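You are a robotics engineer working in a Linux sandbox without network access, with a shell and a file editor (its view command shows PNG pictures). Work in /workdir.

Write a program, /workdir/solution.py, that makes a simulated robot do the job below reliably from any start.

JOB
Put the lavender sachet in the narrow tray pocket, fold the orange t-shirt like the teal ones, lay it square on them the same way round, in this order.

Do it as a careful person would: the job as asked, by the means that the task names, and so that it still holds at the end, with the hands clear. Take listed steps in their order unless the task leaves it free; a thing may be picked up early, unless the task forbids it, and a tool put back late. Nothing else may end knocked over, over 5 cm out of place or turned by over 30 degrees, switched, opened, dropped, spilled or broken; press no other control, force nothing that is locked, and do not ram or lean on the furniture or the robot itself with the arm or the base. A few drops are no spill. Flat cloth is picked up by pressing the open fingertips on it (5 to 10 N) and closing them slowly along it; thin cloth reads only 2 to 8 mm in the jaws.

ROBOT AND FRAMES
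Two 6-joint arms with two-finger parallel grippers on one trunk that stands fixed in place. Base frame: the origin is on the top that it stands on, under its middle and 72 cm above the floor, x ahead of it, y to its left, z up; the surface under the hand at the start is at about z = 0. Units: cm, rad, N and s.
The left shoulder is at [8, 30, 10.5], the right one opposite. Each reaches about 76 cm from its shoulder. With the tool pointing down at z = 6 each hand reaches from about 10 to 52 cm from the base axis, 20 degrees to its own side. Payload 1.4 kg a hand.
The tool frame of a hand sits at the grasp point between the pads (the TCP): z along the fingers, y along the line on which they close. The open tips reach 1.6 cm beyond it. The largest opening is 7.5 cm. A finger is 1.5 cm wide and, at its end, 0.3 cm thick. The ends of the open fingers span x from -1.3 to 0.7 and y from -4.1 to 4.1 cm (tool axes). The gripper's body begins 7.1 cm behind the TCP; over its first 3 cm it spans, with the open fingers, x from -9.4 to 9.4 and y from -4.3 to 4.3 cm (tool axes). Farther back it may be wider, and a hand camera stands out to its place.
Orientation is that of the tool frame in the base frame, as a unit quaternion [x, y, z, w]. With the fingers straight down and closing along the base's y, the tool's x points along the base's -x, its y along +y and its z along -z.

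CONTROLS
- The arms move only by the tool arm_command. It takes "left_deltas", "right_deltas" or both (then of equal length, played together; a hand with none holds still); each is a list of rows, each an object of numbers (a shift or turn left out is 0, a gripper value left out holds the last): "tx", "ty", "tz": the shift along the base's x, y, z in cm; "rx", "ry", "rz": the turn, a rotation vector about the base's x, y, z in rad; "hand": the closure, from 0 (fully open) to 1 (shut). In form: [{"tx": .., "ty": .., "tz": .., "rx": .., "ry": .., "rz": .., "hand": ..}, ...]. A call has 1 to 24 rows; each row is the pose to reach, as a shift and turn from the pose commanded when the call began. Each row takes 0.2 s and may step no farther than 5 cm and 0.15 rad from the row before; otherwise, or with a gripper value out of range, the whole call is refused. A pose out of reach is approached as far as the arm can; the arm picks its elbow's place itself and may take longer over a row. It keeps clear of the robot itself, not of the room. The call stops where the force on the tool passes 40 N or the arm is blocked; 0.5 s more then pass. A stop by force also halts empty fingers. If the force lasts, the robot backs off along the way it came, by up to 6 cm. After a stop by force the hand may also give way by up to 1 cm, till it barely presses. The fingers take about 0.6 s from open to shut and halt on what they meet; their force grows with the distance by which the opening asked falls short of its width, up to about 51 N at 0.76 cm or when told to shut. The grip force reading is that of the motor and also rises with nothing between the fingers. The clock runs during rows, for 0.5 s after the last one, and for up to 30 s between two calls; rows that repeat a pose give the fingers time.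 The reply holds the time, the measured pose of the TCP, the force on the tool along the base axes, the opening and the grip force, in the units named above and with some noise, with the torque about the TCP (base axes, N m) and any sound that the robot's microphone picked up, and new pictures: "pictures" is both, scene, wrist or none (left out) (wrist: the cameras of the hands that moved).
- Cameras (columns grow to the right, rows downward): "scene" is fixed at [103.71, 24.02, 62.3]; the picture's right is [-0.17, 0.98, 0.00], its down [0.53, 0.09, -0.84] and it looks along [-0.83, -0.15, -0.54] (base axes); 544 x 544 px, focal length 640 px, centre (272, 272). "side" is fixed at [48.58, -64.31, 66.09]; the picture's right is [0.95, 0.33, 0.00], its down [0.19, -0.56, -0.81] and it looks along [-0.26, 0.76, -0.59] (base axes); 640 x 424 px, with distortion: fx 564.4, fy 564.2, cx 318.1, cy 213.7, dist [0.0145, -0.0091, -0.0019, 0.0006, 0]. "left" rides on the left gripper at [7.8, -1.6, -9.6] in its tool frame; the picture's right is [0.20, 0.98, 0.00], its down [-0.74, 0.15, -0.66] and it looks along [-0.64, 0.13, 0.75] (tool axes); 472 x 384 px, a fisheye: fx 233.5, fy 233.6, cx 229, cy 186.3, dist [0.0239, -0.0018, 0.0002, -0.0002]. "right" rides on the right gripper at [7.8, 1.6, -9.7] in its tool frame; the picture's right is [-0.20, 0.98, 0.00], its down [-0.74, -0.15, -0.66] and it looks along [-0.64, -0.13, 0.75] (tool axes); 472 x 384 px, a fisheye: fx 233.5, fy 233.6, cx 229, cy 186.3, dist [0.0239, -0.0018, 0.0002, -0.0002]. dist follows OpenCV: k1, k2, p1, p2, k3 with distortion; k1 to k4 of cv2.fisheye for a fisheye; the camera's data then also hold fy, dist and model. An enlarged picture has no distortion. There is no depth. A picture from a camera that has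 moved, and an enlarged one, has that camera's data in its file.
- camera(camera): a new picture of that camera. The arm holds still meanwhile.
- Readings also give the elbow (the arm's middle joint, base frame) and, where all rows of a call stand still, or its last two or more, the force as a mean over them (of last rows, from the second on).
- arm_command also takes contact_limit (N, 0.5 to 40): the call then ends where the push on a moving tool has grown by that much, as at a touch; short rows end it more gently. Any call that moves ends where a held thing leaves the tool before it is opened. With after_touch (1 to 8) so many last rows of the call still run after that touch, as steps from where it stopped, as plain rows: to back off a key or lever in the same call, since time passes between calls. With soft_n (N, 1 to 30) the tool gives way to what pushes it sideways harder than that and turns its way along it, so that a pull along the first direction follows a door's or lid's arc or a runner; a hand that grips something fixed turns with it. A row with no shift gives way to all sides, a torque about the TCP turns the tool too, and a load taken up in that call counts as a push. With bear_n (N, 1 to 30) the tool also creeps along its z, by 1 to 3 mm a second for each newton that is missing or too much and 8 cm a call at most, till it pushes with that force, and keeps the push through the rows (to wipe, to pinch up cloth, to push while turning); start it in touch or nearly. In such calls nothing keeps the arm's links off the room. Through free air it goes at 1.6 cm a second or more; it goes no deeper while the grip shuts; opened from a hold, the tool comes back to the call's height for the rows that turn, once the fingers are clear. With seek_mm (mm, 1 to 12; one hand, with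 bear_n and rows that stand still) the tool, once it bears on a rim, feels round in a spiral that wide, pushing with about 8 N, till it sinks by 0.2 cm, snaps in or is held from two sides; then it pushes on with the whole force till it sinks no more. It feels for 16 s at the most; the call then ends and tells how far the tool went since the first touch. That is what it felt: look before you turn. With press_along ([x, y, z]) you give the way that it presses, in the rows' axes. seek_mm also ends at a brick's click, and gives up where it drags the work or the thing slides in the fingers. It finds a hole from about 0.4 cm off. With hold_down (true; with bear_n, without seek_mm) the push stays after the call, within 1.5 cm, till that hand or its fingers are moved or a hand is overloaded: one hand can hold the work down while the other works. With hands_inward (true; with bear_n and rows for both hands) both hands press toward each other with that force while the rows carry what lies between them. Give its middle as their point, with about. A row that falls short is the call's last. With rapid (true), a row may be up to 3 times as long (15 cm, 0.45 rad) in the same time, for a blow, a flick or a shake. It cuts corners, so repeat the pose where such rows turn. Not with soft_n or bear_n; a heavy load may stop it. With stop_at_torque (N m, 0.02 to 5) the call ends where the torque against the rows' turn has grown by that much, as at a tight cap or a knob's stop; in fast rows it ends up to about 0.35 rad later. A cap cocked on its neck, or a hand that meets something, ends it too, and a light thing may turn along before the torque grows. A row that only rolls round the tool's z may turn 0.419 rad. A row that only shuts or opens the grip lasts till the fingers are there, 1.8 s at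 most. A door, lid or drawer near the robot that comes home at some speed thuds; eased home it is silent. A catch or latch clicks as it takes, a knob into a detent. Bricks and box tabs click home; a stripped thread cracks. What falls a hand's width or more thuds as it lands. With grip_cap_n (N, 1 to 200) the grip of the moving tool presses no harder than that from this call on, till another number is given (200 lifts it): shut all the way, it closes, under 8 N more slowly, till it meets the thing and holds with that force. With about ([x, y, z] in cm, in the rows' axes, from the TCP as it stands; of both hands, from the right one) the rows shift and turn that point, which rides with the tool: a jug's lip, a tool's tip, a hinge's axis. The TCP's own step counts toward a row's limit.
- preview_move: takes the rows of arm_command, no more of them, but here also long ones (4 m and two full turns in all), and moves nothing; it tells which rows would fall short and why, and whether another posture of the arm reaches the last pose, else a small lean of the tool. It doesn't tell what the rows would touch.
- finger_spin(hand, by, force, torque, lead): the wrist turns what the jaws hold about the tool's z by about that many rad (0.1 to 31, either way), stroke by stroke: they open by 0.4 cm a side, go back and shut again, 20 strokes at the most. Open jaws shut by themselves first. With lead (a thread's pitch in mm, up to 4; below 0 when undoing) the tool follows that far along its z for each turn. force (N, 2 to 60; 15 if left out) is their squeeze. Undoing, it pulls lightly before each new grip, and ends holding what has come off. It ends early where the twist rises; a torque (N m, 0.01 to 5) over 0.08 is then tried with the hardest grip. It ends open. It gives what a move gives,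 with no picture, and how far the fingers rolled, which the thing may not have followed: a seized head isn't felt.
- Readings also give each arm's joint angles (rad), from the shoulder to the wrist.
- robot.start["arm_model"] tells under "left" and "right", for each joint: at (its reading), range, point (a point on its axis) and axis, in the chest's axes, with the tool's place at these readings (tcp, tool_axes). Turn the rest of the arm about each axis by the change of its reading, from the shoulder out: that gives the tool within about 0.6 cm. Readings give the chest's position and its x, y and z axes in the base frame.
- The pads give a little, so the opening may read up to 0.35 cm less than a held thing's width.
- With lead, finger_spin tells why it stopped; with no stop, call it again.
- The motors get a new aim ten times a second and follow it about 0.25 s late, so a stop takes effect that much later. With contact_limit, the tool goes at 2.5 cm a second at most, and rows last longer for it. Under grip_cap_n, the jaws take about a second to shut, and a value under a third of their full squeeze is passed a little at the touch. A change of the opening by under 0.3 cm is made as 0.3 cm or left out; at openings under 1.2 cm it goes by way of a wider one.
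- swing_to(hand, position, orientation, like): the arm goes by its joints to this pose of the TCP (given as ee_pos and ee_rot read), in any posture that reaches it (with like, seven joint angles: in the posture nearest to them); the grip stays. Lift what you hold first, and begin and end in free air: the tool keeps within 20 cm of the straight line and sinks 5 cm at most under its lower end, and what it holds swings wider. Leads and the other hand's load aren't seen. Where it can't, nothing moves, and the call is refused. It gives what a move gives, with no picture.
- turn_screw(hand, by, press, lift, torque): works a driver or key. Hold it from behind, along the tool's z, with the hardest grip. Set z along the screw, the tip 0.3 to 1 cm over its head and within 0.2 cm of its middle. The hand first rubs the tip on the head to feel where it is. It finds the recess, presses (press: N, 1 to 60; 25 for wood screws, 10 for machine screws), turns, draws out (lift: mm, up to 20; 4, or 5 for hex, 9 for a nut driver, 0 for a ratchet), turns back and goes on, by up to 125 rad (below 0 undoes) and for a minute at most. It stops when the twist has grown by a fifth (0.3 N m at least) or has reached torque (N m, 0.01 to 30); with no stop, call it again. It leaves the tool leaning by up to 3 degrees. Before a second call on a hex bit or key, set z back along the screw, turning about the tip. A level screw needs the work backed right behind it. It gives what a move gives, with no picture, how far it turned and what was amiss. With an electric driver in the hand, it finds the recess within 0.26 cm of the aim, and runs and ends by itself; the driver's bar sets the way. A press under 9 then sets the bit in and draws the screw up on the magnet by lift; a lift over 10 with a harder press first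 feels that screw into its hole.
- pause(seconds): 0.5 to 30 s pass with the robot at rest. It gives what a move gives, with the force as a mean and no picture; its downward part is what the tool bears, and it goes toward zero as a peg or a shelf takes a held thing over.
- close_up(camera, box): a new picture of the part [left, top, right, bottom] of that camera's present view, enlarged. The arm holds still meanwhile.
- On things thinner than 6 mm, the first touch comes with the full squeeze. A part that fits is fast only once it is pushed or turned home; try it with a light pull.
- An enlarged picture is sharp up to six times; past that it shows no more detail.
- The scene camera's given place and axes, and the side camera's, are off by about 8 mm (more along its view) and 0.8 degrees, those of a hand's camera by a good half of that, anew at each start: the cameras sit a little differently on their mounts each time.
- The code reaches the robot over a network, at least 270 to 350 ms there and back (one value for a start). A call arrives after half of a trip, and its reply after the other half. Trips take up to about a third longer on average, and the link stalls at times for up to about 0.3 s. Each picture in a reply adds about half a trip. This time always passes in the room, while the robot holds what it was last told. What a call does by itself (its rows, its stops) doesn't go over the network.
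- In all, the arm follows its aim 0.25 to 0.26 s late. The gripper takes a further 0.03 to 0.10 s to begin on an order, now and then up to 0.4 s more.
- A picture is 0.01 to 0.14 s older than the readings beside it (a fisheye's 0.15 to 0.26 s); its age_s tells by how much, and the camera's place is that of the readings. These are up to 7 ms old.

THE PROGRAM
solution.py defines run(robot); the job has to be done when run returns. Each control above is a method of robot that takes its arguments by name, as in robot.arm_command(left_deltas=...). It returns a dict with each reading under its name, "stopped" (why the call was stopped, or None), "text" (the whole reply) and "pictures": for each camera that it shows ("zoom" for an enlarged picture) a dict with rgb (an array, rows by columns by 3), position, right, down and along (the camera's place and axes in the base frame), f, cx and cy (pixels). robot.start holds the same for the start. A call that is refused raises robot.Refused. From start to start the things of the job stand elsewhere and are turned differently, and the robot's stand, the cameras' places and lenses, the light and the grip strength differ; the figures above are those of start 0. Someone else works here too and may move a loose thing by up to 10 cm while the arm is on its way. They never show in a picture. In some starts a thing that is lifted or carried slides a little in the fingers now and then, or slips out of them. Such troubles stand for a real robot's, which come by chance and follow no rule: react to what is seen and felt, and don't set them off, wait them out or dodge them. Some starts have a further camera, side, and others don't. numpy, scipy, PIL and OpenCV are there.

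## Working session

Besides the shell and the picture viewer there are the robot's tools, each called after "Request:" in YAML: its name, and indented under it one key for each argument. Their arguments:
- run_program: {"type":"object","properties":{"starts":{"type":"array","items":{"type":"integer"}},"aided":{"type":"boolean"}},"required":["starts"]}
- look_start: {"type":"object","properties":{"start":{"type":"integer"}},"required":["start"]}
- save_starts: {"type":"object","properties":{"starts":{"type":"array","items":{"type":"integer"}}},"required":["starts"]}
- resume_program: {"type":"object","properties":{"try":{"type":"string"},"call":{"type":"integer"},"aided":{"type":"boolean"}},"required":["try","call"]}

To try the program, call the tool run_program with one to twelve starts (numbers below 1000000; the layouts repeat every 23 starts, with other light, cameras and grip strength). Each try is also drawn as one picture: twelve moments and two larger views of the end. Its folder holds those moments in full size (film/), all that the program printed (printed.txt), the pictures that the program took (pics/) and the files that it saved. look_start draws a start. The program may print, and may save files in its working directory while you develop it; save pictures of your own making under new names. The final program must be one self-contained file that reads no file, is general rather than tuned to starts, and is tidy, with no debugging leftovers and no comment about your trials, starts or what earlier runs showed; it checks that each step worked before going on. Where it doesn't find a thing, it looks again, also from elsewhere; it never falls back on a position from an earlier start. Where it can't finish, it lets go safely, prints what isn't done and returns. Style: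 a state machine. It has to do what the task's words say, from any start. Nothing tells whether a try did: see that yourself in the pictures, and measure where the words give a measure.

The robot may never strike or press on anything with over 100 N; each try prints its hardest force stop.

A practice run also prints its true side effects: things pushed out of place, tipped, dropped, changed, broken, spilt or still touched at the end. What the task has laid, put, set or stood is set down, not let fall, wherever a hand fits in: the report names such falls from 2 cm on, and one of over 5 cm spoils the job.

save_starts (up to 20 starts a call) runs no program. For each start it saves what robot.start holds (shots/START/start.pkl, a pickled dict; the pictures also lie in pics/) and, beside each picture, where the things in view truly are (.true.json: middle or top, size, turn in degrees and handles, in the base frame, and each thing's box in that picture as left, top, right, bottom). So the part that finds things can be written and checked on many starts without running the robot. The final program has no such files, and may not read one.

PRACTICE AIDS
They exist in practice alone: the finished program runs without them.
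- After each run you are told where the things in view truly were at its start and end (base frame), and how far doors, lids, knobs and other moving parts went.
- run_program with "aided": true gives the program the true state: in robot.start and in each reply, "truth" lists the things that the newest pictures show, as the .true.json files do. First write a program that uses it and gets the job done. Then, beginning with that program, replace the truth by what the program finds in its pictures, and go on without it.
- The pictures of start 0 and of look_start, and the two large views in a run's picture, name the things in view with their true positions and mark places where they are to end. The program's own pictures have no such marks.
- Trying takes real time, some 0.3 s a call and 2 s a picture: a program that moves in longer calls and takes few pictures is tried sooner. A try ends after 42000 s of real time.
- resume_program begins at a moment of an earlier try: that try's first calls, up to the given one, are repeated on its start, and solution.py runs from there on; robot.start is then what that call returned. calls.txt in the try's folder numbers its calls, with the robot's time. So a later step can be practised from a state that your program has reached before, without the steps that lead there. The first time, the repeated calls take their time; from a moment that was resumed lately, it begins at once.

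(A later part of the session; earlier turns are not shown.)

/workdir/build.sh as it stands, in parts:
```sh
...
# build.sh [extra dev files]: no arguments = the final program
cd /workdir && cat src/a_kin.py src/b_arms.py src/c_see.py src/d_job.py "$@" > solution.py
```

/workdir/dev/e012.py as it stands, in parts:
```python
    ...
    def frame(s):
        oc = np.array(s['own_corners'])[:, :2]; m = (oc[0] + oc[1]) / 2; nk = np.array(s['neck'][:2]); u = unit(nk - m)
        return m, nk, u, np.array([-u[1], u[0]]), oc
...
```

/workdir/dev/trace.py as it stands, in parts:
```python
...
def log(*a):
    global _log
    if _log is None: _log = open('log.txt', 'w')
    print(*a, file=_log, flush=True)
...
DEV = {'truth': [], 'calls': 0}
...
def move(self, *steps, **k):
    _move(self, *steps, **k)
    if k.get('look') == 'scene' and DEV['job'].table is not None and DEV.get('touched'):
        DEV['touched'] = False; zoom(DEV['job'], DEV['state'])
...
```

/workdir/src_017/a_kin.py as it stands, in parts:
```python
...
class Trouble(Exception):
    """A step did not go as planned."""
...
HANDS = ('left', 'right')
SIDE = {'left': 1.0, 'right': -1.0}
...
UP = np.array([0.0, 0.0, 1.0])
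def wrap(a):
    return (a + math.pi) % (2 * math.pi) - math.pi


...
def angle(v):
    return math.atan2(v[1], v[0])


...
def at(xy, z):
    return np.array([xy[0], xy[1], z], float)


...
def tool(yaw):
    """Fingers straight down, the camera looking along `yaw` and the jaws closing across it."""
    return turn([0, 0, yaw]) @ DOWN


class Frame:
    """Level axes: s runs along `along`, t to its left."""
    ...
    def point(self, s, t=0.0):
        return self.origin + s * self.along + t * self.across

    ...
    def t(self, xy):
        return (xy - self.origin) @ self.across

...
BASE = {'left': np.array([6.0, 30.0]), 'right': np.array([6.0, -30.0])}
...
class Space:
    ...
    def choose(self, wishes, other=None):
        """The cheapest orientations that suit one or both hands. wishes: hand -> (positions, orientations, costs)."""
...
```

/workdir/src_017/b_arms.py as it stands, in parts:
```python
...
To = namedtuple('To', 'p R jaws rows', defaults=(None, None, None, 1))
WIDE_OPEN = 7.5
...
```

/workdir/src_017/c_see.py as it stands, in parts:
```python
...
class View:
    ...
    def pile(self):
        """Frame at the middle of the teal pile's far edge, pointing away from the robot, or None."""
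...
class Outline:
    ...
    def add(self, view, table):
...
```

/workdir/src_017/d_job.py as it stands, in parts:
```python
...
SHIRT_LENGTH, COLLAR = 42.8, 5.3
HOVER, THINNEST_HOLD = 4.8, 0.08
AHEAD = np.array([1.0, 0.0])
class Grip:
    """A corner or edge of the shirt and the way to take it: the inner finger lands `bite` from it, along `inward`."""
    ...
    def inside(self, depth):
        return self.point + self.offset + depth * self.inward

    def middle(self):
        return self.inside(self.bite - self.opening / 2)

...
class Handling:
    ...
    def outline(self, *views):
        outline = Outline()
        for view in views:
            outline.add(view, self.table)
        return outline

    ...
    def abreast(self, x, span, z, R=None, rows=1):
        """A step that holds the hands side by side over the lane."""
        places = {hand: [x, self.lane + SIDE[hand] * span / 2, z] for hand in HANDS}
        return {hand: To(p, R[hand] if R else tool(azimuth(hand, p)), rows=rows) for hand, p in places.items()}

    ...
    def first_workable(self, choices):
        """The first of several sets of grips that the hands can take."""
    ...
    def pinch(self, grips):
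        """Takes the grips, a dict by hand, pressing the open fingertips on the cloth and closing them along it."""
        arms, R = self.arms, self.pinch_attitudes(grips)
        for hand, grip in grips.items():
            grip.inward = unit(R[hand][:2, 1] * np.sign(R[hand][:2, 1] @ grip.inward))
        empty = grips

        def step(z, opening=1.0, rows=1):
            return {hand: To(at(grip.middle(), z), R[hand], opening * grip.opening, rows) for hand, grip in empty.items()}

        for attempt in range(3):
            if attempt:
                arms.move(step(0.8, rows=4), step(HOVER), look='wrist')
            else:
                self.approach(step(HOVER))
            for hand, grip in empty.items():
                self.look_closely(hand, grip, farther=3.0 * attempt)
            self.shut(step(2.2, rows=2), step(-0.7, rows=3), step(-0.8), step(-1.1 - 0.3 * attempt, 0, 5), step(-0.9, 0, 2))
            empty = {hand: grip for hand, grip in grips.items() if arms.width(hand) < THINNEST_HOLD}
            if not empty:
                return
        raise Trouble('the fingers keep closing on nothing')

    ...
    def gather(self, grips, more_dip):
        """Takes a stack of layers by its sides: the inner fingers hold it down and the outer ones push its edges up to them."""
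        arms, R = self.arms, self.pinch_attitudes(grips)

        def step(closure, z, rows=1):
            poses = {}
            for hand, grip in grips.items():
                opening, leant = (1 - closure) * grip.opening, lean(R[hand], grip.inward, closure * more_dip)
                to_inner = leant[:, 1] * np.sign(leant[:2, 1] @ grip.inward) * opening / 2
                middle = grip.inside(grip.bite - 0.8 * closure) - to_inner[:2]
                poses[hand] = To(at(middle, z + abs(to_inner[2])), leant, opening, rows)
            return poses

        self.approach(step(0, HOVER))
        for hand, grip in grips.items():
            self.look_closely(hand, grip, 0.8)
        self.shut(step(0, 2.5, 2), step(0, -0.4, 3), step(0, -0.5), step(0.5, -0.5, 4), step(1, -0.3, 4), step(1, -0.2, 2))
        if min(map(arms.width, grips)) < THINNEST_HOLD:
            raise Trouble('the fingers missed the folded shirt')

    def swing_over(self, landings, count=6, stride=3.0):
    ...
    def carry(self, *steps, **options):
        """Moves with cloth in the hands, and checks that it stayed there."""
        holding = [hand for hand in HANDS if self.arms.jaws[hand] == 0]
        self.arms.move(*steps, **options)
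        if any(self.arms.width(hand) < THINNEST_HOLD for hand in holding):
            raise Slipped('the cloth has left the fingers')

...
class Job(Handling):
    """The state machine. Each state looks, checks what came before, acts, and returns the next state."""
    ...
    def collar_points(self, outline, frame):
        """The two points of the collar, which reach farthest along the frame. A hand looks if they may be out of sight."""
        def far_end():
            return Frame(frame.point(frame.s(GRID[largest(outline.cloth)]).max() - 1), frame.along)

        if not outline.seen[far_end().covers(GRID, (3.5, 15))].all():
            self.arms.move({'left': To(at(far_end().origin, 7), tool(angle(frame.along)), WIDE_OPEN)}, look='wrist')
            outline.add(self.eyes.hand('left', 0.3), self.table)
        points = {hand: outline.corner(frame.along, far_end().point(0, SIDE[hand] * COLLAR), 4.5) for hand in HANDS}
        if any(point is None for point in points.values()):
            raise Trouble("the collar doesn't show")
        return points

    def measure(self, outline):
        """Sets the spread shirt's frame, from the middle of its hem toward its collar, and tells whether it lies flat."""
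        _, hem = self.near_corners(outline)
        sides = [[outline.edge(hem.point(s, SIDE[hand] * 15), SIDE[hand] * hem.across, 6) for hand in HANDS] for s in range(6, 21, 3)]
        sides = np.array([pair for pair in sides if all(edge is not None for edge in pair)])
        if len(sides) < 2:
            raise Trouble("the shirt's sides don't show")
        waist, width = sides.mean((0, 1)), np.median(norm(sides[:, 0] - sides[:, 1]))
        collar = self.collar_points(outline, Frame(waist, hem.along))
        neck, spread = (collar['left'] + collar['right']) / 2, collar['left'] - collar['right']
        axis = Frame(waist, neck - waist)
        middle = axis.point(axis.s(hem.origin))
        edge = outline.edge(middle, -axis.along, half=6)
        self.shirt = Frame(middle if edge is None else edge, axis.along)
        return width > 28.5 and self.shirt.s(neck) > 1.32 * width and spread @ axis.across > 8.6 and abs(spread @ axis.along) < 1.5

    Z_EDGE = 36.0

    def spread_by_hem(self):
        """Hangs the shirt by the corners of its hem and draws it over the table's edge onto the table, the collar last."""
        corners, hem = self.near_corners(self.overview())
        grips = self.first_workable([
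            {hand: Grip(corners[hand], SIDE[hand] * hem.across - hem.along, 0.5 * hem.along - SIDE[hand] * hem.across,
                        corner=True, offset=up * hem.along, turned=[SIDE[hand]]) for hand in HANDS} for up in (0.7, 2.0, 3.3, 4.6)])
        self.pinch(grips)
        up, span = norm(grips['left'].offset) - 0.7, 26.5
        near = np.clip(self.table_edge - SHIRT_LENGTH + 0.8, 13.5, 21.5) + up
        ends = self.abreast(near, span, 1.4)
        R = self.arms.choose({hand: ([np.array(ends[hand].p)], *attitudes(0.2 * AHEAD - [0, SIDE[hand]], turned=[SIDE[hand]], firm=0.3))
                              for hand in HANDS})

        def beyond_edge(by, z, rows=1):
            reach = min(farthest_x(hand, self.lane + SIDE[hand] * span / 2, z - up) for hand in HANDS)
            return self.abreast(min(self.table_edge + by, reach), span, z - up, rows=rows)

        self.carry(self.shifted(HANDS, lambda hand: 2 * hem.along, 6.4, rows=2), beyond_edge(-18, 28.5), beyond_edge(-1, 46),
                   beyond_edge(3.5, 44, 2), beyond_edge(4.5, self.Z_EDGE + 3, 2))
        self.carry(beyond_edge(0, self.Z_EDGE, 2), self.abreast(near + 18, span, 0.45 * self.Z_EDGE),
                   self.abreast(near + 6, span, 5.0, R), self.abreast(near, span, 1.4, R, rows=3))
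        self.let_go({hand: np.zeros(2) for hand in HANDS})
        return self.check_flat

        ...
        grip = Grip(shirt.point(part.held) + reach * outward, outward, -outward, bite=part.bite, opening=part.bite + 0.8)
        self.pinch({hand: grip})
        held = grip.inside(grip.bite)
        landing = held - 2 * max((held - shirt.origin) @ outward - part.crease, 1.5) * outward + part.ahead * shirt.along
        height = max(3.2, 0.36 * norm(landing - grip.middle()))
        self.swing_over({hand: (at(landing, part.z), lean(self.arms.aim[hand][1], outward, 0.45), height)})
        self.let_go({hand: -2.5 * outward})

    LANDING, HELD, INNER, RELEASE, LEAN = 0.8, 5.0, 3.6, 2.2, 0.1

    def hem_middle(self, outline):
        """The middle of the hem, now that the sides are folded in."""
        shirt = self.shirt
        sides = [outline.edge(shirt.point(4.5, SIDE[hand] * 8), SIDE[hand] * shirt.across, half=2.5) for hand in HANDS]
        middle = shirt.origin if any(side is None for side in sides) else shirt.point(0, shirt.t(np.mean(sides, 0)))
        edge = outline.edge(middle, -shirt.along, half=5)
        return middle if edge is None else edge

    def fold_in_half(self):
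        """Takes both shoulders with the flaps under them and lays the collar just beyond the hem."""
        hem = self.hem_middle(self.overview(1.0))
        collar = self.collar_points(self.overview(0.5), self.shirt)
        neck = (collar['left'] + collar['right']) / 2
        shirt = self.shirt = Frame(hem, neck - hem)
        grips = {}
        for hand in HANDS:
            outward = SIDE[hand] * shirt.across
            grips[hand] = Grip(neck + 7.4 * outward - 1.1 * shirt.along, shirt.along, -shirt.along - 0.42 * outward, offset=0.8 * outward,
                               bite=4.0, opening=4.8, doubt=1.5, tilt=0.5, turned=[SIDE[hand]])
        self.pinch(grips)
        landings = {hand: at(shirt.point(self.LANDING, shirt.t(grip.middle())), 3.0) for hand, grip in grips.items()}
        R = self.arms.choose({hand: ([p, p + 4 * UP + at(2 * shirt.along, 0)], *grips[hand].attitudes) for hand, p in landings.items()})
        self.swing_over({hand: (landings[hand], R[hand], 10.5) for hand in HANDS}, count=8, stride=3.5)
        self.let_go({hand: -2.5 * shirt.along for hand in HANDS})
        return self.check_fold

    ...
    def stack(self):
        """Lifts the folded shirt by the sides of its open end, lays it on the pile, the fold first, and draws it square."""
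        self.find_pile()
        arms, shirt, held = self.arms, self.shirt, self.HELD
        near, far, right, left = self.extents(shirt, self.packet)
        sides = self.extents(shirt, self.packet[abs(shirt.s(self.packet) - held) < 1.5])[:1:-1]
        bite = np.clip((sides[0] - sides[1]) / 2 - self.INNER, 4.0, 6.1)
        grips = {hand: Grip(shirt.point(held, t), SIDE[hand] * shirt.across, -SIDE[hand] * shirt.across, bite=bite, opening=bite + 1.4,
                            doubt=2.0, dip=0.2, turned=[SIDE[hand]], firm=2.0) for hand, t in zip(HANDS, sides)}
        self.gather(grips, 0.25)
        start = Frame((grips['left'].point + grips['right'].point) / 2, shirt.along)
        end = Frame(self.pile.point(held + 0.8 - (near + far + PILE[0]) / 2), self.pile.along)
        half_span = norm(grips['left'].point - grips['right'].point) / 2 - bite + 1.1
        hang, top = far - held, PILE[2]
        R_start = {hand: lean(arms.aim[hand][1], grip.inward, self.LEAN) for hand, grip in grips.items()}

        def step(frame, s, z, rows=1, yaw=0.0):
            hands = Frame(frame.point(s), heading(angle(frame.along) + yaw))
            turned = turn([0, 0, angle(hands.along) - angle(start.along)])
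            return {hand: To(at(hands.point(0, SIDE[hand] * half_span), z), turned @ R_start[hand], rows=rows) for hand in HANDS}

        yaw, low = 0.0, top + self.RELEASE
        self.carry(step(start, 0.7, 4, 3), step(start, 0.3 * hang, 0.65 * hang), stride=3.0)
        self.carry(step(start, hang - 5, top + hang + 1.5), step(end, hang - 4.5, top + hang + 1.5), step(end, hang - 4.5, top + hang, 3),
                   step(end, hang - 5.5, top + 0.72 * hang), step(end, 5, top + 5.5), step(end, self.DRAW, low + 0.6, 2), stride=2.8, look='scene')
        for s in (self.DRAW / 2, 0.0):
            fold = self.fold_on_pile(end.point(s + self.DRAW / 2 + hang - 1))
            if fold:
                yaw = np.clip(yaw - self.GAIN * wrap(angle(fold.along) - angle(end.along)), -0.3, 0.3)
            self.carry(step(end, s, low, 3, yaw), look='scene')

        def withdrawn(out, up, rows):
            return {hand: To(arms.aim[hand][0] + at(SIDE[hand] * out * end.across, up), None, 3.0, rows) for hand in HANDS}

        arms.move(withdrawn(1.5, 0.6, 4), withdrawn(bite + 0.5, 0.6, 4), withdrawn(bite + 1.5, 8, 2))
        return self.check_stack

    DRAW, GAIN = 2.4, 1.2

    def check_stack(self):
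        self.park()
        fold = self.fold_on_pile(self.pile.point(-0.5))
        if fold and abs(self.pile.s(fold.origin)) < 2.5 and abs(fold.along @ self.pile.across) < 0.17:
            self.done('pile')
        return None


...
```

View /tmp/a.png

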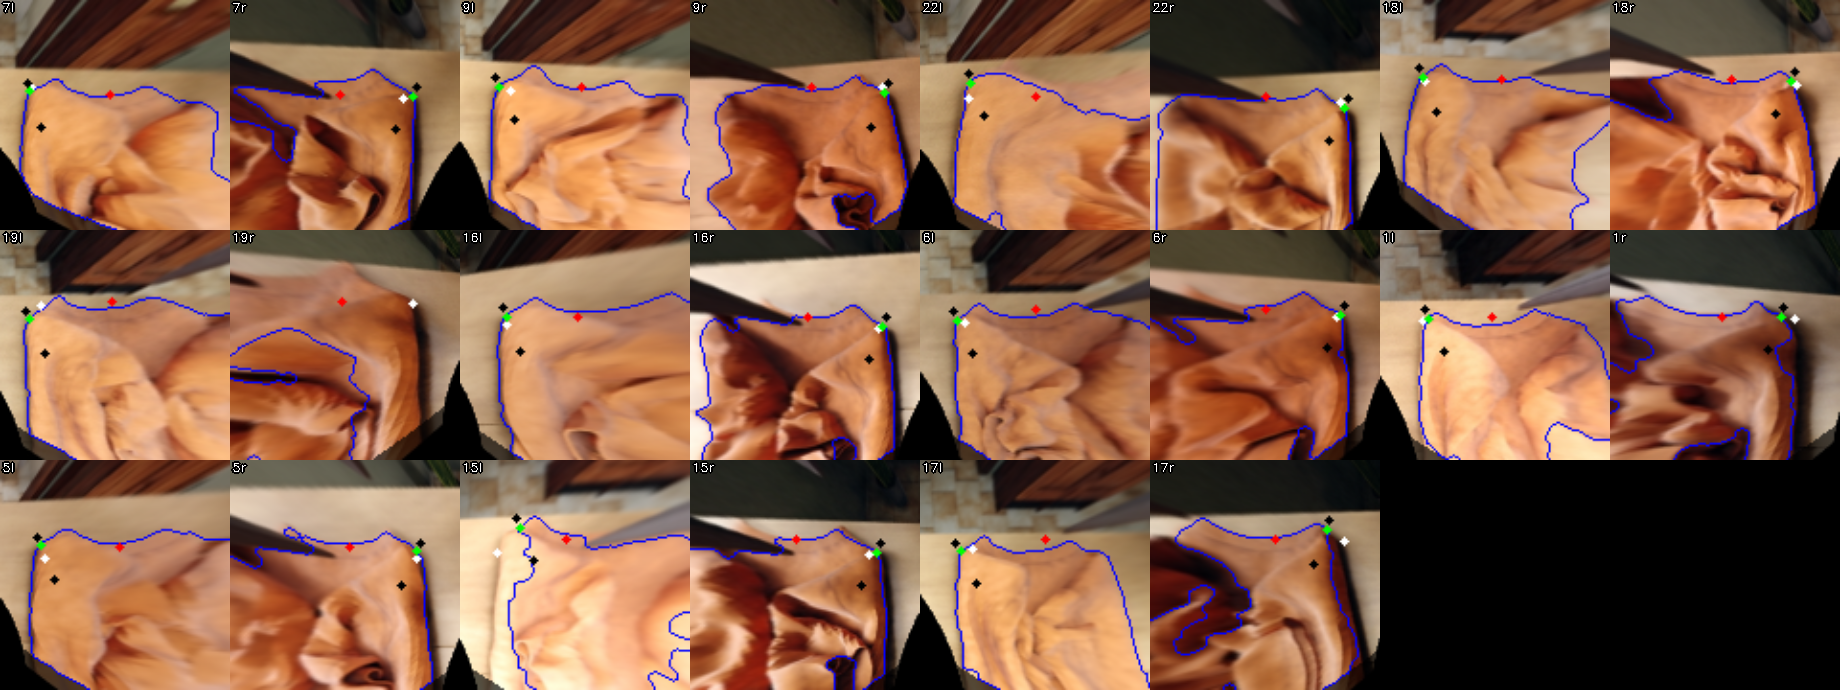

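```bash
cd /workdir && python - <<'EOF'
import re
p='src/d_job.py'; s=open(p).read()
def rep(a,b,n=1):
    global s
    assert s.count(a)==n,(a,s.count(a)); s=s.replace(a,b)
rep('''        """Takes the grips, a dict by hand, pressing the open fingertips on the cloth and closing them along it."""''',
'''        """Takes the grips, a dict by hand, pressing the open fingertips on the cloth and closing them along it.

        Returns how often it had to try again.
        """''')
rep('''            if not empty:
                return
''','''            if not empty:
                return attempt
''')
rep('''        if min(map(arms.width, grips)) < THINNEST_HOLD:
            raise Trouble('the fingers missed the folded shirt')
''','''        if min(map(arms.width, grips)) < ALL_LAYERS:
            raise Trouble('the fingers missed some layers of the folded shirt')
''')
rep("HOVER, THINNEST_HOLD = 4.8, 0.08","HOVER, THINNEST_HOLD, ALL_LAYERS = 4.8, 0.08, 0.45")
rep('''            self.arms.move({'left': To(at(far_end().origin, 7), tool(angle(frame.along)), WIDE_OPEN)}, look='wrist')
            outline.add(self.eyes.hand('left', 0.3), self.table)
''','''            hand = 'left' if self.lane > 0 else 'right'
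            self.arms.move({hand: To(at(far_end().origin, 7), tool(angle(frame.along)), WIDE_OPEN)}, look='wrist')
            outline.add(self.eyes.hand(hand, 0.3), self.table)
''')
rep("and spread @ axis.across > 8.6 and abs(spread @ axis.along) < 1.5\n\n    Z_EDGE = 36.0\n","and abs(spread @ axis.along) < 1.8\n")
rep('''        near = np.clip(self.table_edge - SHIRT_LENGTH + 0.8, 13.5, 21.5) + up
''','''        beside_base = self.lane - span / 2 - BASE['right'][1]
        near = max(np.clip(self.table_edge - SHIRT_LENGTH - 1.7, 13.5, 17.0), BASE['right'][0] + math.sqrt(max(12 ** 2 - beside_base ** 2, 0))) + up
''')
rep("beyond_edge(4.5, self.Z_EDGE + 3, 2))","beyond_edge(4.5, 41.5, 2))")
rep("beyond_edge(0, self.Z_EDGE, 2), self.abreast(near + 18, span, 0.45 * self.Z_EDGE),","beyond_edge(0, 38.5, 2), self.abreast(near + 19, span, 17.3),")
rep("    LANDING, HELD, INNER, RELEASE, LEAN = 0.8, 5.0, 3.6, 2.2, 0.1\n","    LANDING, HELD, INNER, RELEASE, LEAN, MODE = 1.9, 4.0, 3.6, 2.2, 0.1, 0\n")
a=s.index("        grips = {}\n        for hand in HANDS:\n            outward = SIDE[hand] * shirt.across\n            grips[hand] = Grip(neck"); b=s.index("        R = self.arms.choose({hand: ([p, p + 4 * UP")
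s=s[:a]+'''
        def shoulder(hand, deeper):
            outward = SIDE[hand] * shirt.across
            return Grip(neck + 7.5 * outward - 2 * shirt.along, shirt.along + 1.2 * outward, -shirt.along - 0.42 * outward, corner=True,
                        offset=-deeper * shirt.along, bite=3.8, opening=4.8, doubt=3.0, tilt=0.5, turned=[SIDE[hand]])

        grips = self.first_workable([{hand: shoulder(hand, deeper) for hand in HANDS} for deeper in (0, 1, 2, 3)])
        # Each pinch that fails draws the shirt along.
        shirt = self.shirt = Frame(shirt.point(1.7 * self.pinch(grips)), shirt.along)
        shoulders = shirt.s(np.mean([grip.point for grip in grips.values()], 0))
        landings = {hand: at(shirt.point(self.LANDING + shoulders - shirt.s(grip.inside(0)), shirt.t(grip.middle())), 3.0)
                    for hand, grip in grips.items()}
'''+s[b:]
rep("arms, shirt, held = self.arms, self.shirt, self.HELD\n","arms, shirt, held = self.arms, self.shirt, self.HELD + 1.5 * self.troubles[self.stack]\n")
rep("        yaw, low = 0.0, top + self.RELEASE\n","        yaw, low = -0.06, top + self.RELEASE\n")
rep('''step(end, hang - 4.5, top + hang + 1.5), step(end, hang - 4.5, top + hang, 3),
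                   step(end, hang - 5.5, top + 0.72 * hang), step(end, 5, top + 5.5), step(end, self.DRAW, low + 0.6, 2), stride=2.8, look='scene')''',
'''step(end, hang - 4.5, top + hang + 1.5, 1, yaw), step(end, hang - 4.5, top + hang, 3, yaw),
                   step(end, hang - 5.5, top + 0.72 * hang, 1, yaw), step(end, 5, top + 6.5, 1, yaw), step(end, self.DRAW, low + 2, 2, yaw), stride=2.8, look='scene')''')
rep("wrap(angle(fold.along) - angle(end.along)), -0.3, 0.3)\n            self.carry(step(end, s, low, 3, yaw), look='scene')",
    "wrap(angle(fold.along) - angle(end.along) + 0.05), -0.3, 0.3)\n            self.carry(step(end, s, low + 1.2 * s, 3, yaw), look='scene')")
rep('''        def withdrawn(out, up, rows):
            return {hand: To(arms.aim[hand][0] + at(SIDE[hand] * out * end.across, up), None, 3.0, rows) for hand in HANDS}

        arms.move(withdrawn(1.5, 0.6, 4), withdrawn(bite + 0.5, 0.6, 4), withdrawn(bite + 1.5, 8, 2))
''','''        def withdrawn(out, up, rows):
            return {hand: To(arms.aim[hand][0] + at(SIDE[hand] * out * end.across, up), None, 3.0, rows) for hand in hands}

        for hands, rise in ([(HANDS, 0.6)], [(HANDS, 2.2)], [(['right'], 0.6), (['left'], 1.6)])[self.MODE]:
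            arms.move(withdrawn(1.5, 0.6, 4), withdrawn(bite + 0.5, rise, 4), withdrawn(bite + 1.5, 8, 2))
''')
rep("DRAW, GAIN = 2.4, 1.2","DRAW, GAIN = 2.4, 1.0")
rep("if fold and abs(self.pile.s(fold.origin)) < 2.5 and","if fold and abs(self.pile.s(fold.origin) - 1.2) < 2.5 and")
open(p,'w').write(s)
EOF
cat > dev/v018.py <<'EOF'

ORDER = [7, 9, 22, 21, 19, 17, 1, 6, 15, 2, 10, 13]
def variants(job, n):
    v = ORDER.index(n) if n in ORDER else n
    job.MODE = v % 3
    job.HELD = (3.5, 4.5)[v % 2]
    log('VARIANT', job.MODE, job.HELD)

_check_stack = Job.check_stack
def check_stack(self):
    _check_stack(self)
    self.arms.move({'left': To(at(self.pile.point(-10), 15), tool(angle(self.pile.along) - 1.3), WIDE_OPEN)}, look='wrist')
Job.check_stack = check_stack
DEV['retrace'] = ('check_stack',)
LIMIT = 330
EOF
sed -n 325,336p src/d_job.py; cat dev/mock2.py; ./build.sh dev/trace.py dev/v018.py
```

```text
        arms.move({'left': To(jaws=min(width + 1.3, 4.9), rows=3)}, {'left': To(at(place, 6.5), rows=4)}, {'left': To(jaws=WIDE_OPEN, rows=2)},
                  grip_cap_n=200, look='wrist')
        return self.check_sachet

    def check_sachet(self):
        sachet = self.eyes.hand('left', 1.7).sachet()
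        if sachet is None or not self.pocket.covers(sachet.origin, (4.0, 16)) or abs(sachet.along @ self.pocket.along) > 0.45:
            return self.stow_sachet
        self.done('sachet')
        self.park()
        self.find_table()
        return self.take_first_sleeve
"""Kinematic stand-in with synthetic pictures; the shirt's shape is scripted from the job's state."""
import sys,pickle,json,os,time,io,contextlib,numpy as np,cv2
from scipy.spatial.transform import Rotation as Rot
sys.path[:0]=['/workdir']
import solution as S
EDGE={0:62,1:62,2:62,3:62,4:62,5:67,6:62,7:62,8:62,9:60,10:67,11:62,12:62,13:59,14:62,15:54.5,16:67,17:62,18:59,19:62,20:62,21:62,22:62}
def rect(c,yaw,l,w): f=S.Frame(c[:2],S.heading(yaw)); return np.array([f.point(a*l/2,b*w/2) for a,b in((1,1),(1,-1),(-1,-1),(-1,1))])
class Mock:
    class Refused(Exception): pass
    def __init__(s,n):
        s.n=n; s.start=pickle.load(open(f'/workdir/shots/{n}/start.pkl','rb')); s.T=json.load(open(f'/workdir/shots/{n}/pics/000_scene.true.json'))['things']; s.start['truth']=s.T
        s.t=0; s.cmd={h:(np.array(s.start[h+'_ee_pos']),Rot.from_quat(s.start[h+'_ee_rot'])) for h in S.HANDS}; s.notes={}; s.q={}; s.w={h:7.5 for h in S.HANDS}
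        s.mount={h:(s.cmd[h][1].inv().apply(np.array(s.start['pictures'][h]['position'])-s.cmd[h][0]),{k:s.cmd[h][1].inv().apply(s.start['pictures'][h][k]) for k in('right','down','along')}) for h in S.HANDS}
        get=lambda k:max((t for t in s.T if k in t['name']),key=lambda t:t.get('centre',[0,0,0])[2]); s.pile=get('teal'); s.sachet=dict(get('sachet')); s.heap=get('orange'); s.stage='heap'; s.folded=set(); s.rays={}
    def cloth(s):
        job=S.DEV['job']; y=job.lane
        if s.stage=='heap':
            c=np.array(s.heap['centre'][:2]); k=np.array(s.heap['own_corners'][2][:2]); d=S.unit(k-c); e=S.left_of(d)
            return np.array([k,c+4*d+7*e,c-9*d+6*e,c-9*d-6*e,c+4*d-7*e]),0
        if s.stage=='one': y=s.cmd['left'][0][1]-17; return np.array([[25,y-6.5],[34,y-6.5],[38,y+10],[25,y+10]]),0
        far=min(55,job.table_edge-3.5)
        if s.stage=='spread': return np.array([[far-26,y-15],[far-5,y-15],[far,y-23],[far,y+22],[far-5,y+15],[far-26,y+15]]),0
        if s.stage=='piled': return rect(s.pile['centre'],np.radians(s.pile['yaw']-90),22,18.5),6.5
        if s.stage=='half': return rect([s.hem+8.5,y],0,23,19.4),1
        side=lambda h:np.array(([[0,9.2],[38.7,9.2],[40.7,7.5],[42.5,5.3],[41.5,1]] if (h,1) in s.folded else ([[0,9.2],[10,9.5]] if (h,0) in s.folded else [[0,15]])+[[24,15],[24,19],[35,19],[40.7,7.5],[42.5,5.3],[41.5,1]]))*[1,S.SIDE[h]]
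        return np.vstack([side('left'),side('right')[::-1]])+[s.hem,y],0
    def render(s,name):
        p=dict(s.start['pictures'][name])
        if name!='scene':
            c,R=s.cmd[name]; p['position']=c+R.apply(s.mount[name][0]); p.update({k:R.apply(v) for k,v in s.mount[name][1].items()})
        H,W=p['rgb'].shape[:2]; v,u=np.mgrid[:H,:W]; x,y=(u-p['cx'])/p['f'],(v-p['cy'])/p['f']; z=np.ones_like(x)
        if name!='scene':
            td=np.hypot(x,y)+1e-9; t=td
            for _ in range(3): t=td/(1+p['dist'][0]*t*t+p['dist'][1]*t**4)
            x,y,z=x/td*np.sin(t),y/td*np.sin(t),np.cos(t)
        d=x[...,None]*np.array(p['right'])+y[...,None]*np.array(p['down'])+z[...,None]*np.array(p['along']); im=np.full((H,W,3),40,np.uint8); o=np.array(p['position'])
        layers=[(np.array([[-10,-90],[EDGE[s.n%23],-90],[EDGE[s.n%23],90],[-10,90]]),0,(205,172,130)),(rect(s.pile['centre'],np.radians(s.pile['yaw']-90),22.1,17.5),3.8,(50,140,135)),
                (rect(s.sachet['centre'],np.radians(s.sachet['yaw']),6.2,4),1.4,(150,125,190))]
        if 'job' in S.DEV: layers.append((*s.cloth(),(220,135,75)))
        for poly,h,col in layers:
            k=(h-o[2])/np.minimum(d[...,2],-1e-3); g=((o[:2]+k[...,None]*d[...,:2]+[20,100])*8).astype(np.float32)
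            m=np.zeros((1600,900),np.uint8); cv2.fillPoly(m,[np.round((poly+[20,100])*8).astype(np.int32)],1)
            im[cv2.remap(m,np.clip(g,-5,3000),None,cv2.INTER_NEAREST)>0]=col
        p['rgb']=np.clip(im+np.random.normal(0,2,im.shape),0,255).astype(np.uint8); return p
    def arm_command(s,pictures=None,**k):
        r={'stopped':None,'text':'','truth':s.T}; old=dict(s.cmd); n=max(len(k.get(h+'_deltas',[])) for h in old); assert n<=24; st=S.DEV['state']
        for i in range(n):
            tips={}
            for h in old:
                if h+'_deltas' in k:
                    w=k[h+'_deltas'][i]; p=old[h][0]+[w['tx'],w['ty'],w['tz']]; R=Rot.from_rotvec([w['rx'],w['ry'],w['rz']])*old[h][1]
                    assert np.linalg.norm(p-s.cmd[h][0])<=5 and (R*s.cmd[h][1].inv()).magnitude()<=.15,(st,h,i); s.cmd[h]=(p,R)
                    was=s.w[h]; s.w[h]=max(7.5*(1-w['hand']),4.1 if st=='stow_sachet' else .3); tip=p+1.6*R.as_matrix()[:,2]
                    if st=='stow_sachet' and was<4.2<s.w[h]: s.sachet.update(centre=tip,yaw=np.degrees(S.angle(R.as_matrix()[:,0])))
                    if st=='take_first_sleeve' and was<.31 and tip[2]>20: s.stage='one'
                    if was<.31<s.w[h]:
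                        if st=='spread_by_sleeves': s.stage='spread'
                        if st=='spread_by_hem': s.stage='flat'; s.hem=tip[0]-2.2
                        if st=='fold_sides': s.folded.add((h,int(tip[0]-s.hem>22)))
                        if st=='fold_in_half': s.stage='half'
                        if st=='stack': s.stage='piled'
                    if s.w[h]<.31<was: s.grabbed=dict(getattr(s,'grabbed',{}),**{h:tip[1]})
                M=s.cmd[h][1].as_matrix(); tips[h]=(s.cmd[h][0]+1.6*M[:,2],M); q=S.joints(h,*tips[h])
                if not ((q>S.Q_LOW-.02)&(q<S.Q_HIGH+.02)).all() and s.t>1: s.notes[st+' reach '+h[0]]=tips[h][0].round(0).tolist()
                if h in s.q and abs(q-s.q[h]).max()>.5: s.notes[st+' jump '+h[0]]=round(float(abs(q-s.q[h]).max()),2)
                s.q[h]=q
            g=S.gap(*(S.spheres(h,*tips[h]) for h in S.HANDS))
            if g<1.0: s.notes[st+' gap']=min(round(float(g),1),s.notes.get(st+' gap',9))
        for h in old: r.update({h+'_ee_pos':s.cmd[h][0].round(2).tolist(),h+'_ee_rot':s.cmd[h][1].as_quat(),h+'_force':[0,0,0],h+'_grip_width':round(s.w[h],2)})
        r['pictures']={c:s.render(c) for c in (['scene'] if pictures in('scene','both') else [])+[h for h in old if pictures in('wrist','both') and h+'_deltas' in k]}
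        s.t+=n*.2+.9; r['time_s']=s.t; return r
    def close_up(s,**k): s.t+=.55
def one(n):
    os.makedirs(f'/tmp/mock/start{n}',exist_ok=True); os.chdir(f'/tmp/mock/start{n}'); S._log=None; S.DEV.pop('job',0)
    m=Mock(n); t=time.time(); out=io.StringIO()
    with contextlib.redirect_stdout(out): S.run(m)
    return f"{n} sim {m.t:.0f} cpu {time.time()-t:.0f} {m.stage} {m.notes} {' | '.join(dict.fromkeys(out.getvalue().splitlines()))[:330]}"
if __name__=='__main__':
    import multiprocessing as mp
    with mp.Pool(2,maxtasksperchild=1) as P:
        for l in P.imap(one,[int(a) for a in sys.argv[1:]] or range(23)): print(l,flush=True)
```

```bash
cd /workdir && sed -i "s/h+'_grip_width':round(s.w\[h\],2)})/h+'_grip_width':round(max(s.w[h],.7*(st=='stack')),2)})/" dev/mock2.py && OMP_NUM_THREADS=1 python dev/mock2.py
```

```text
0 sim 203 cpu 8 piled {} Not done: lay it on the pile
1 sim 202 cpu 8 piled {} Not done: lay it on the pile
2 sim 203 cpu 8 piled {} Not done: lay it on the pile
3 sim 204 cpu 6 piled {} Not done: lay it on the pile
4 sim 204 cpu 6 piled {} Done.
5 sim 204 cpu 7 piled {} Done.
6 sim 205 cpu 6 piled {} Done.
7 sim 203 cpu 6 piled {} Not done: lay it on the pile
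8 sim 207 cpu 6 piled {} Done.
9 sim 201 cpu 7 piled {} Not done: lay it on the pile
10 sim 203 cpu 6 piled {} Done.
11 sim 205 cpu 6 piled {} Done.
12 sim 203 cpu 6 piled {} Done.
13 sim 205 cpu 6 piled {} Done.
14 sim 205 cpu 6 piled {} Done.
15 sim 213 cpu 6 piled {} Not done: lay it on the pile
16 sim 203 cpu 6 piled {} Not done: lay it on the pile
17 sim 207 cpu 6 piled {} Done.
18 sim 201 cpu 6 piled {} Done.
19 sim 204 cpu 6 piled {} Not done: lay it on the pile
20 sim 206 cpu 6 piled {} Done.
21 sim 206 cpu 6 piled {} Not done: lay it on the pile
22 sim 206 cpu 7 piled {} Not done: lay it on the pile
```

```bash
cd /workdir && cp -r src src_018
```

```text
(no output)
```

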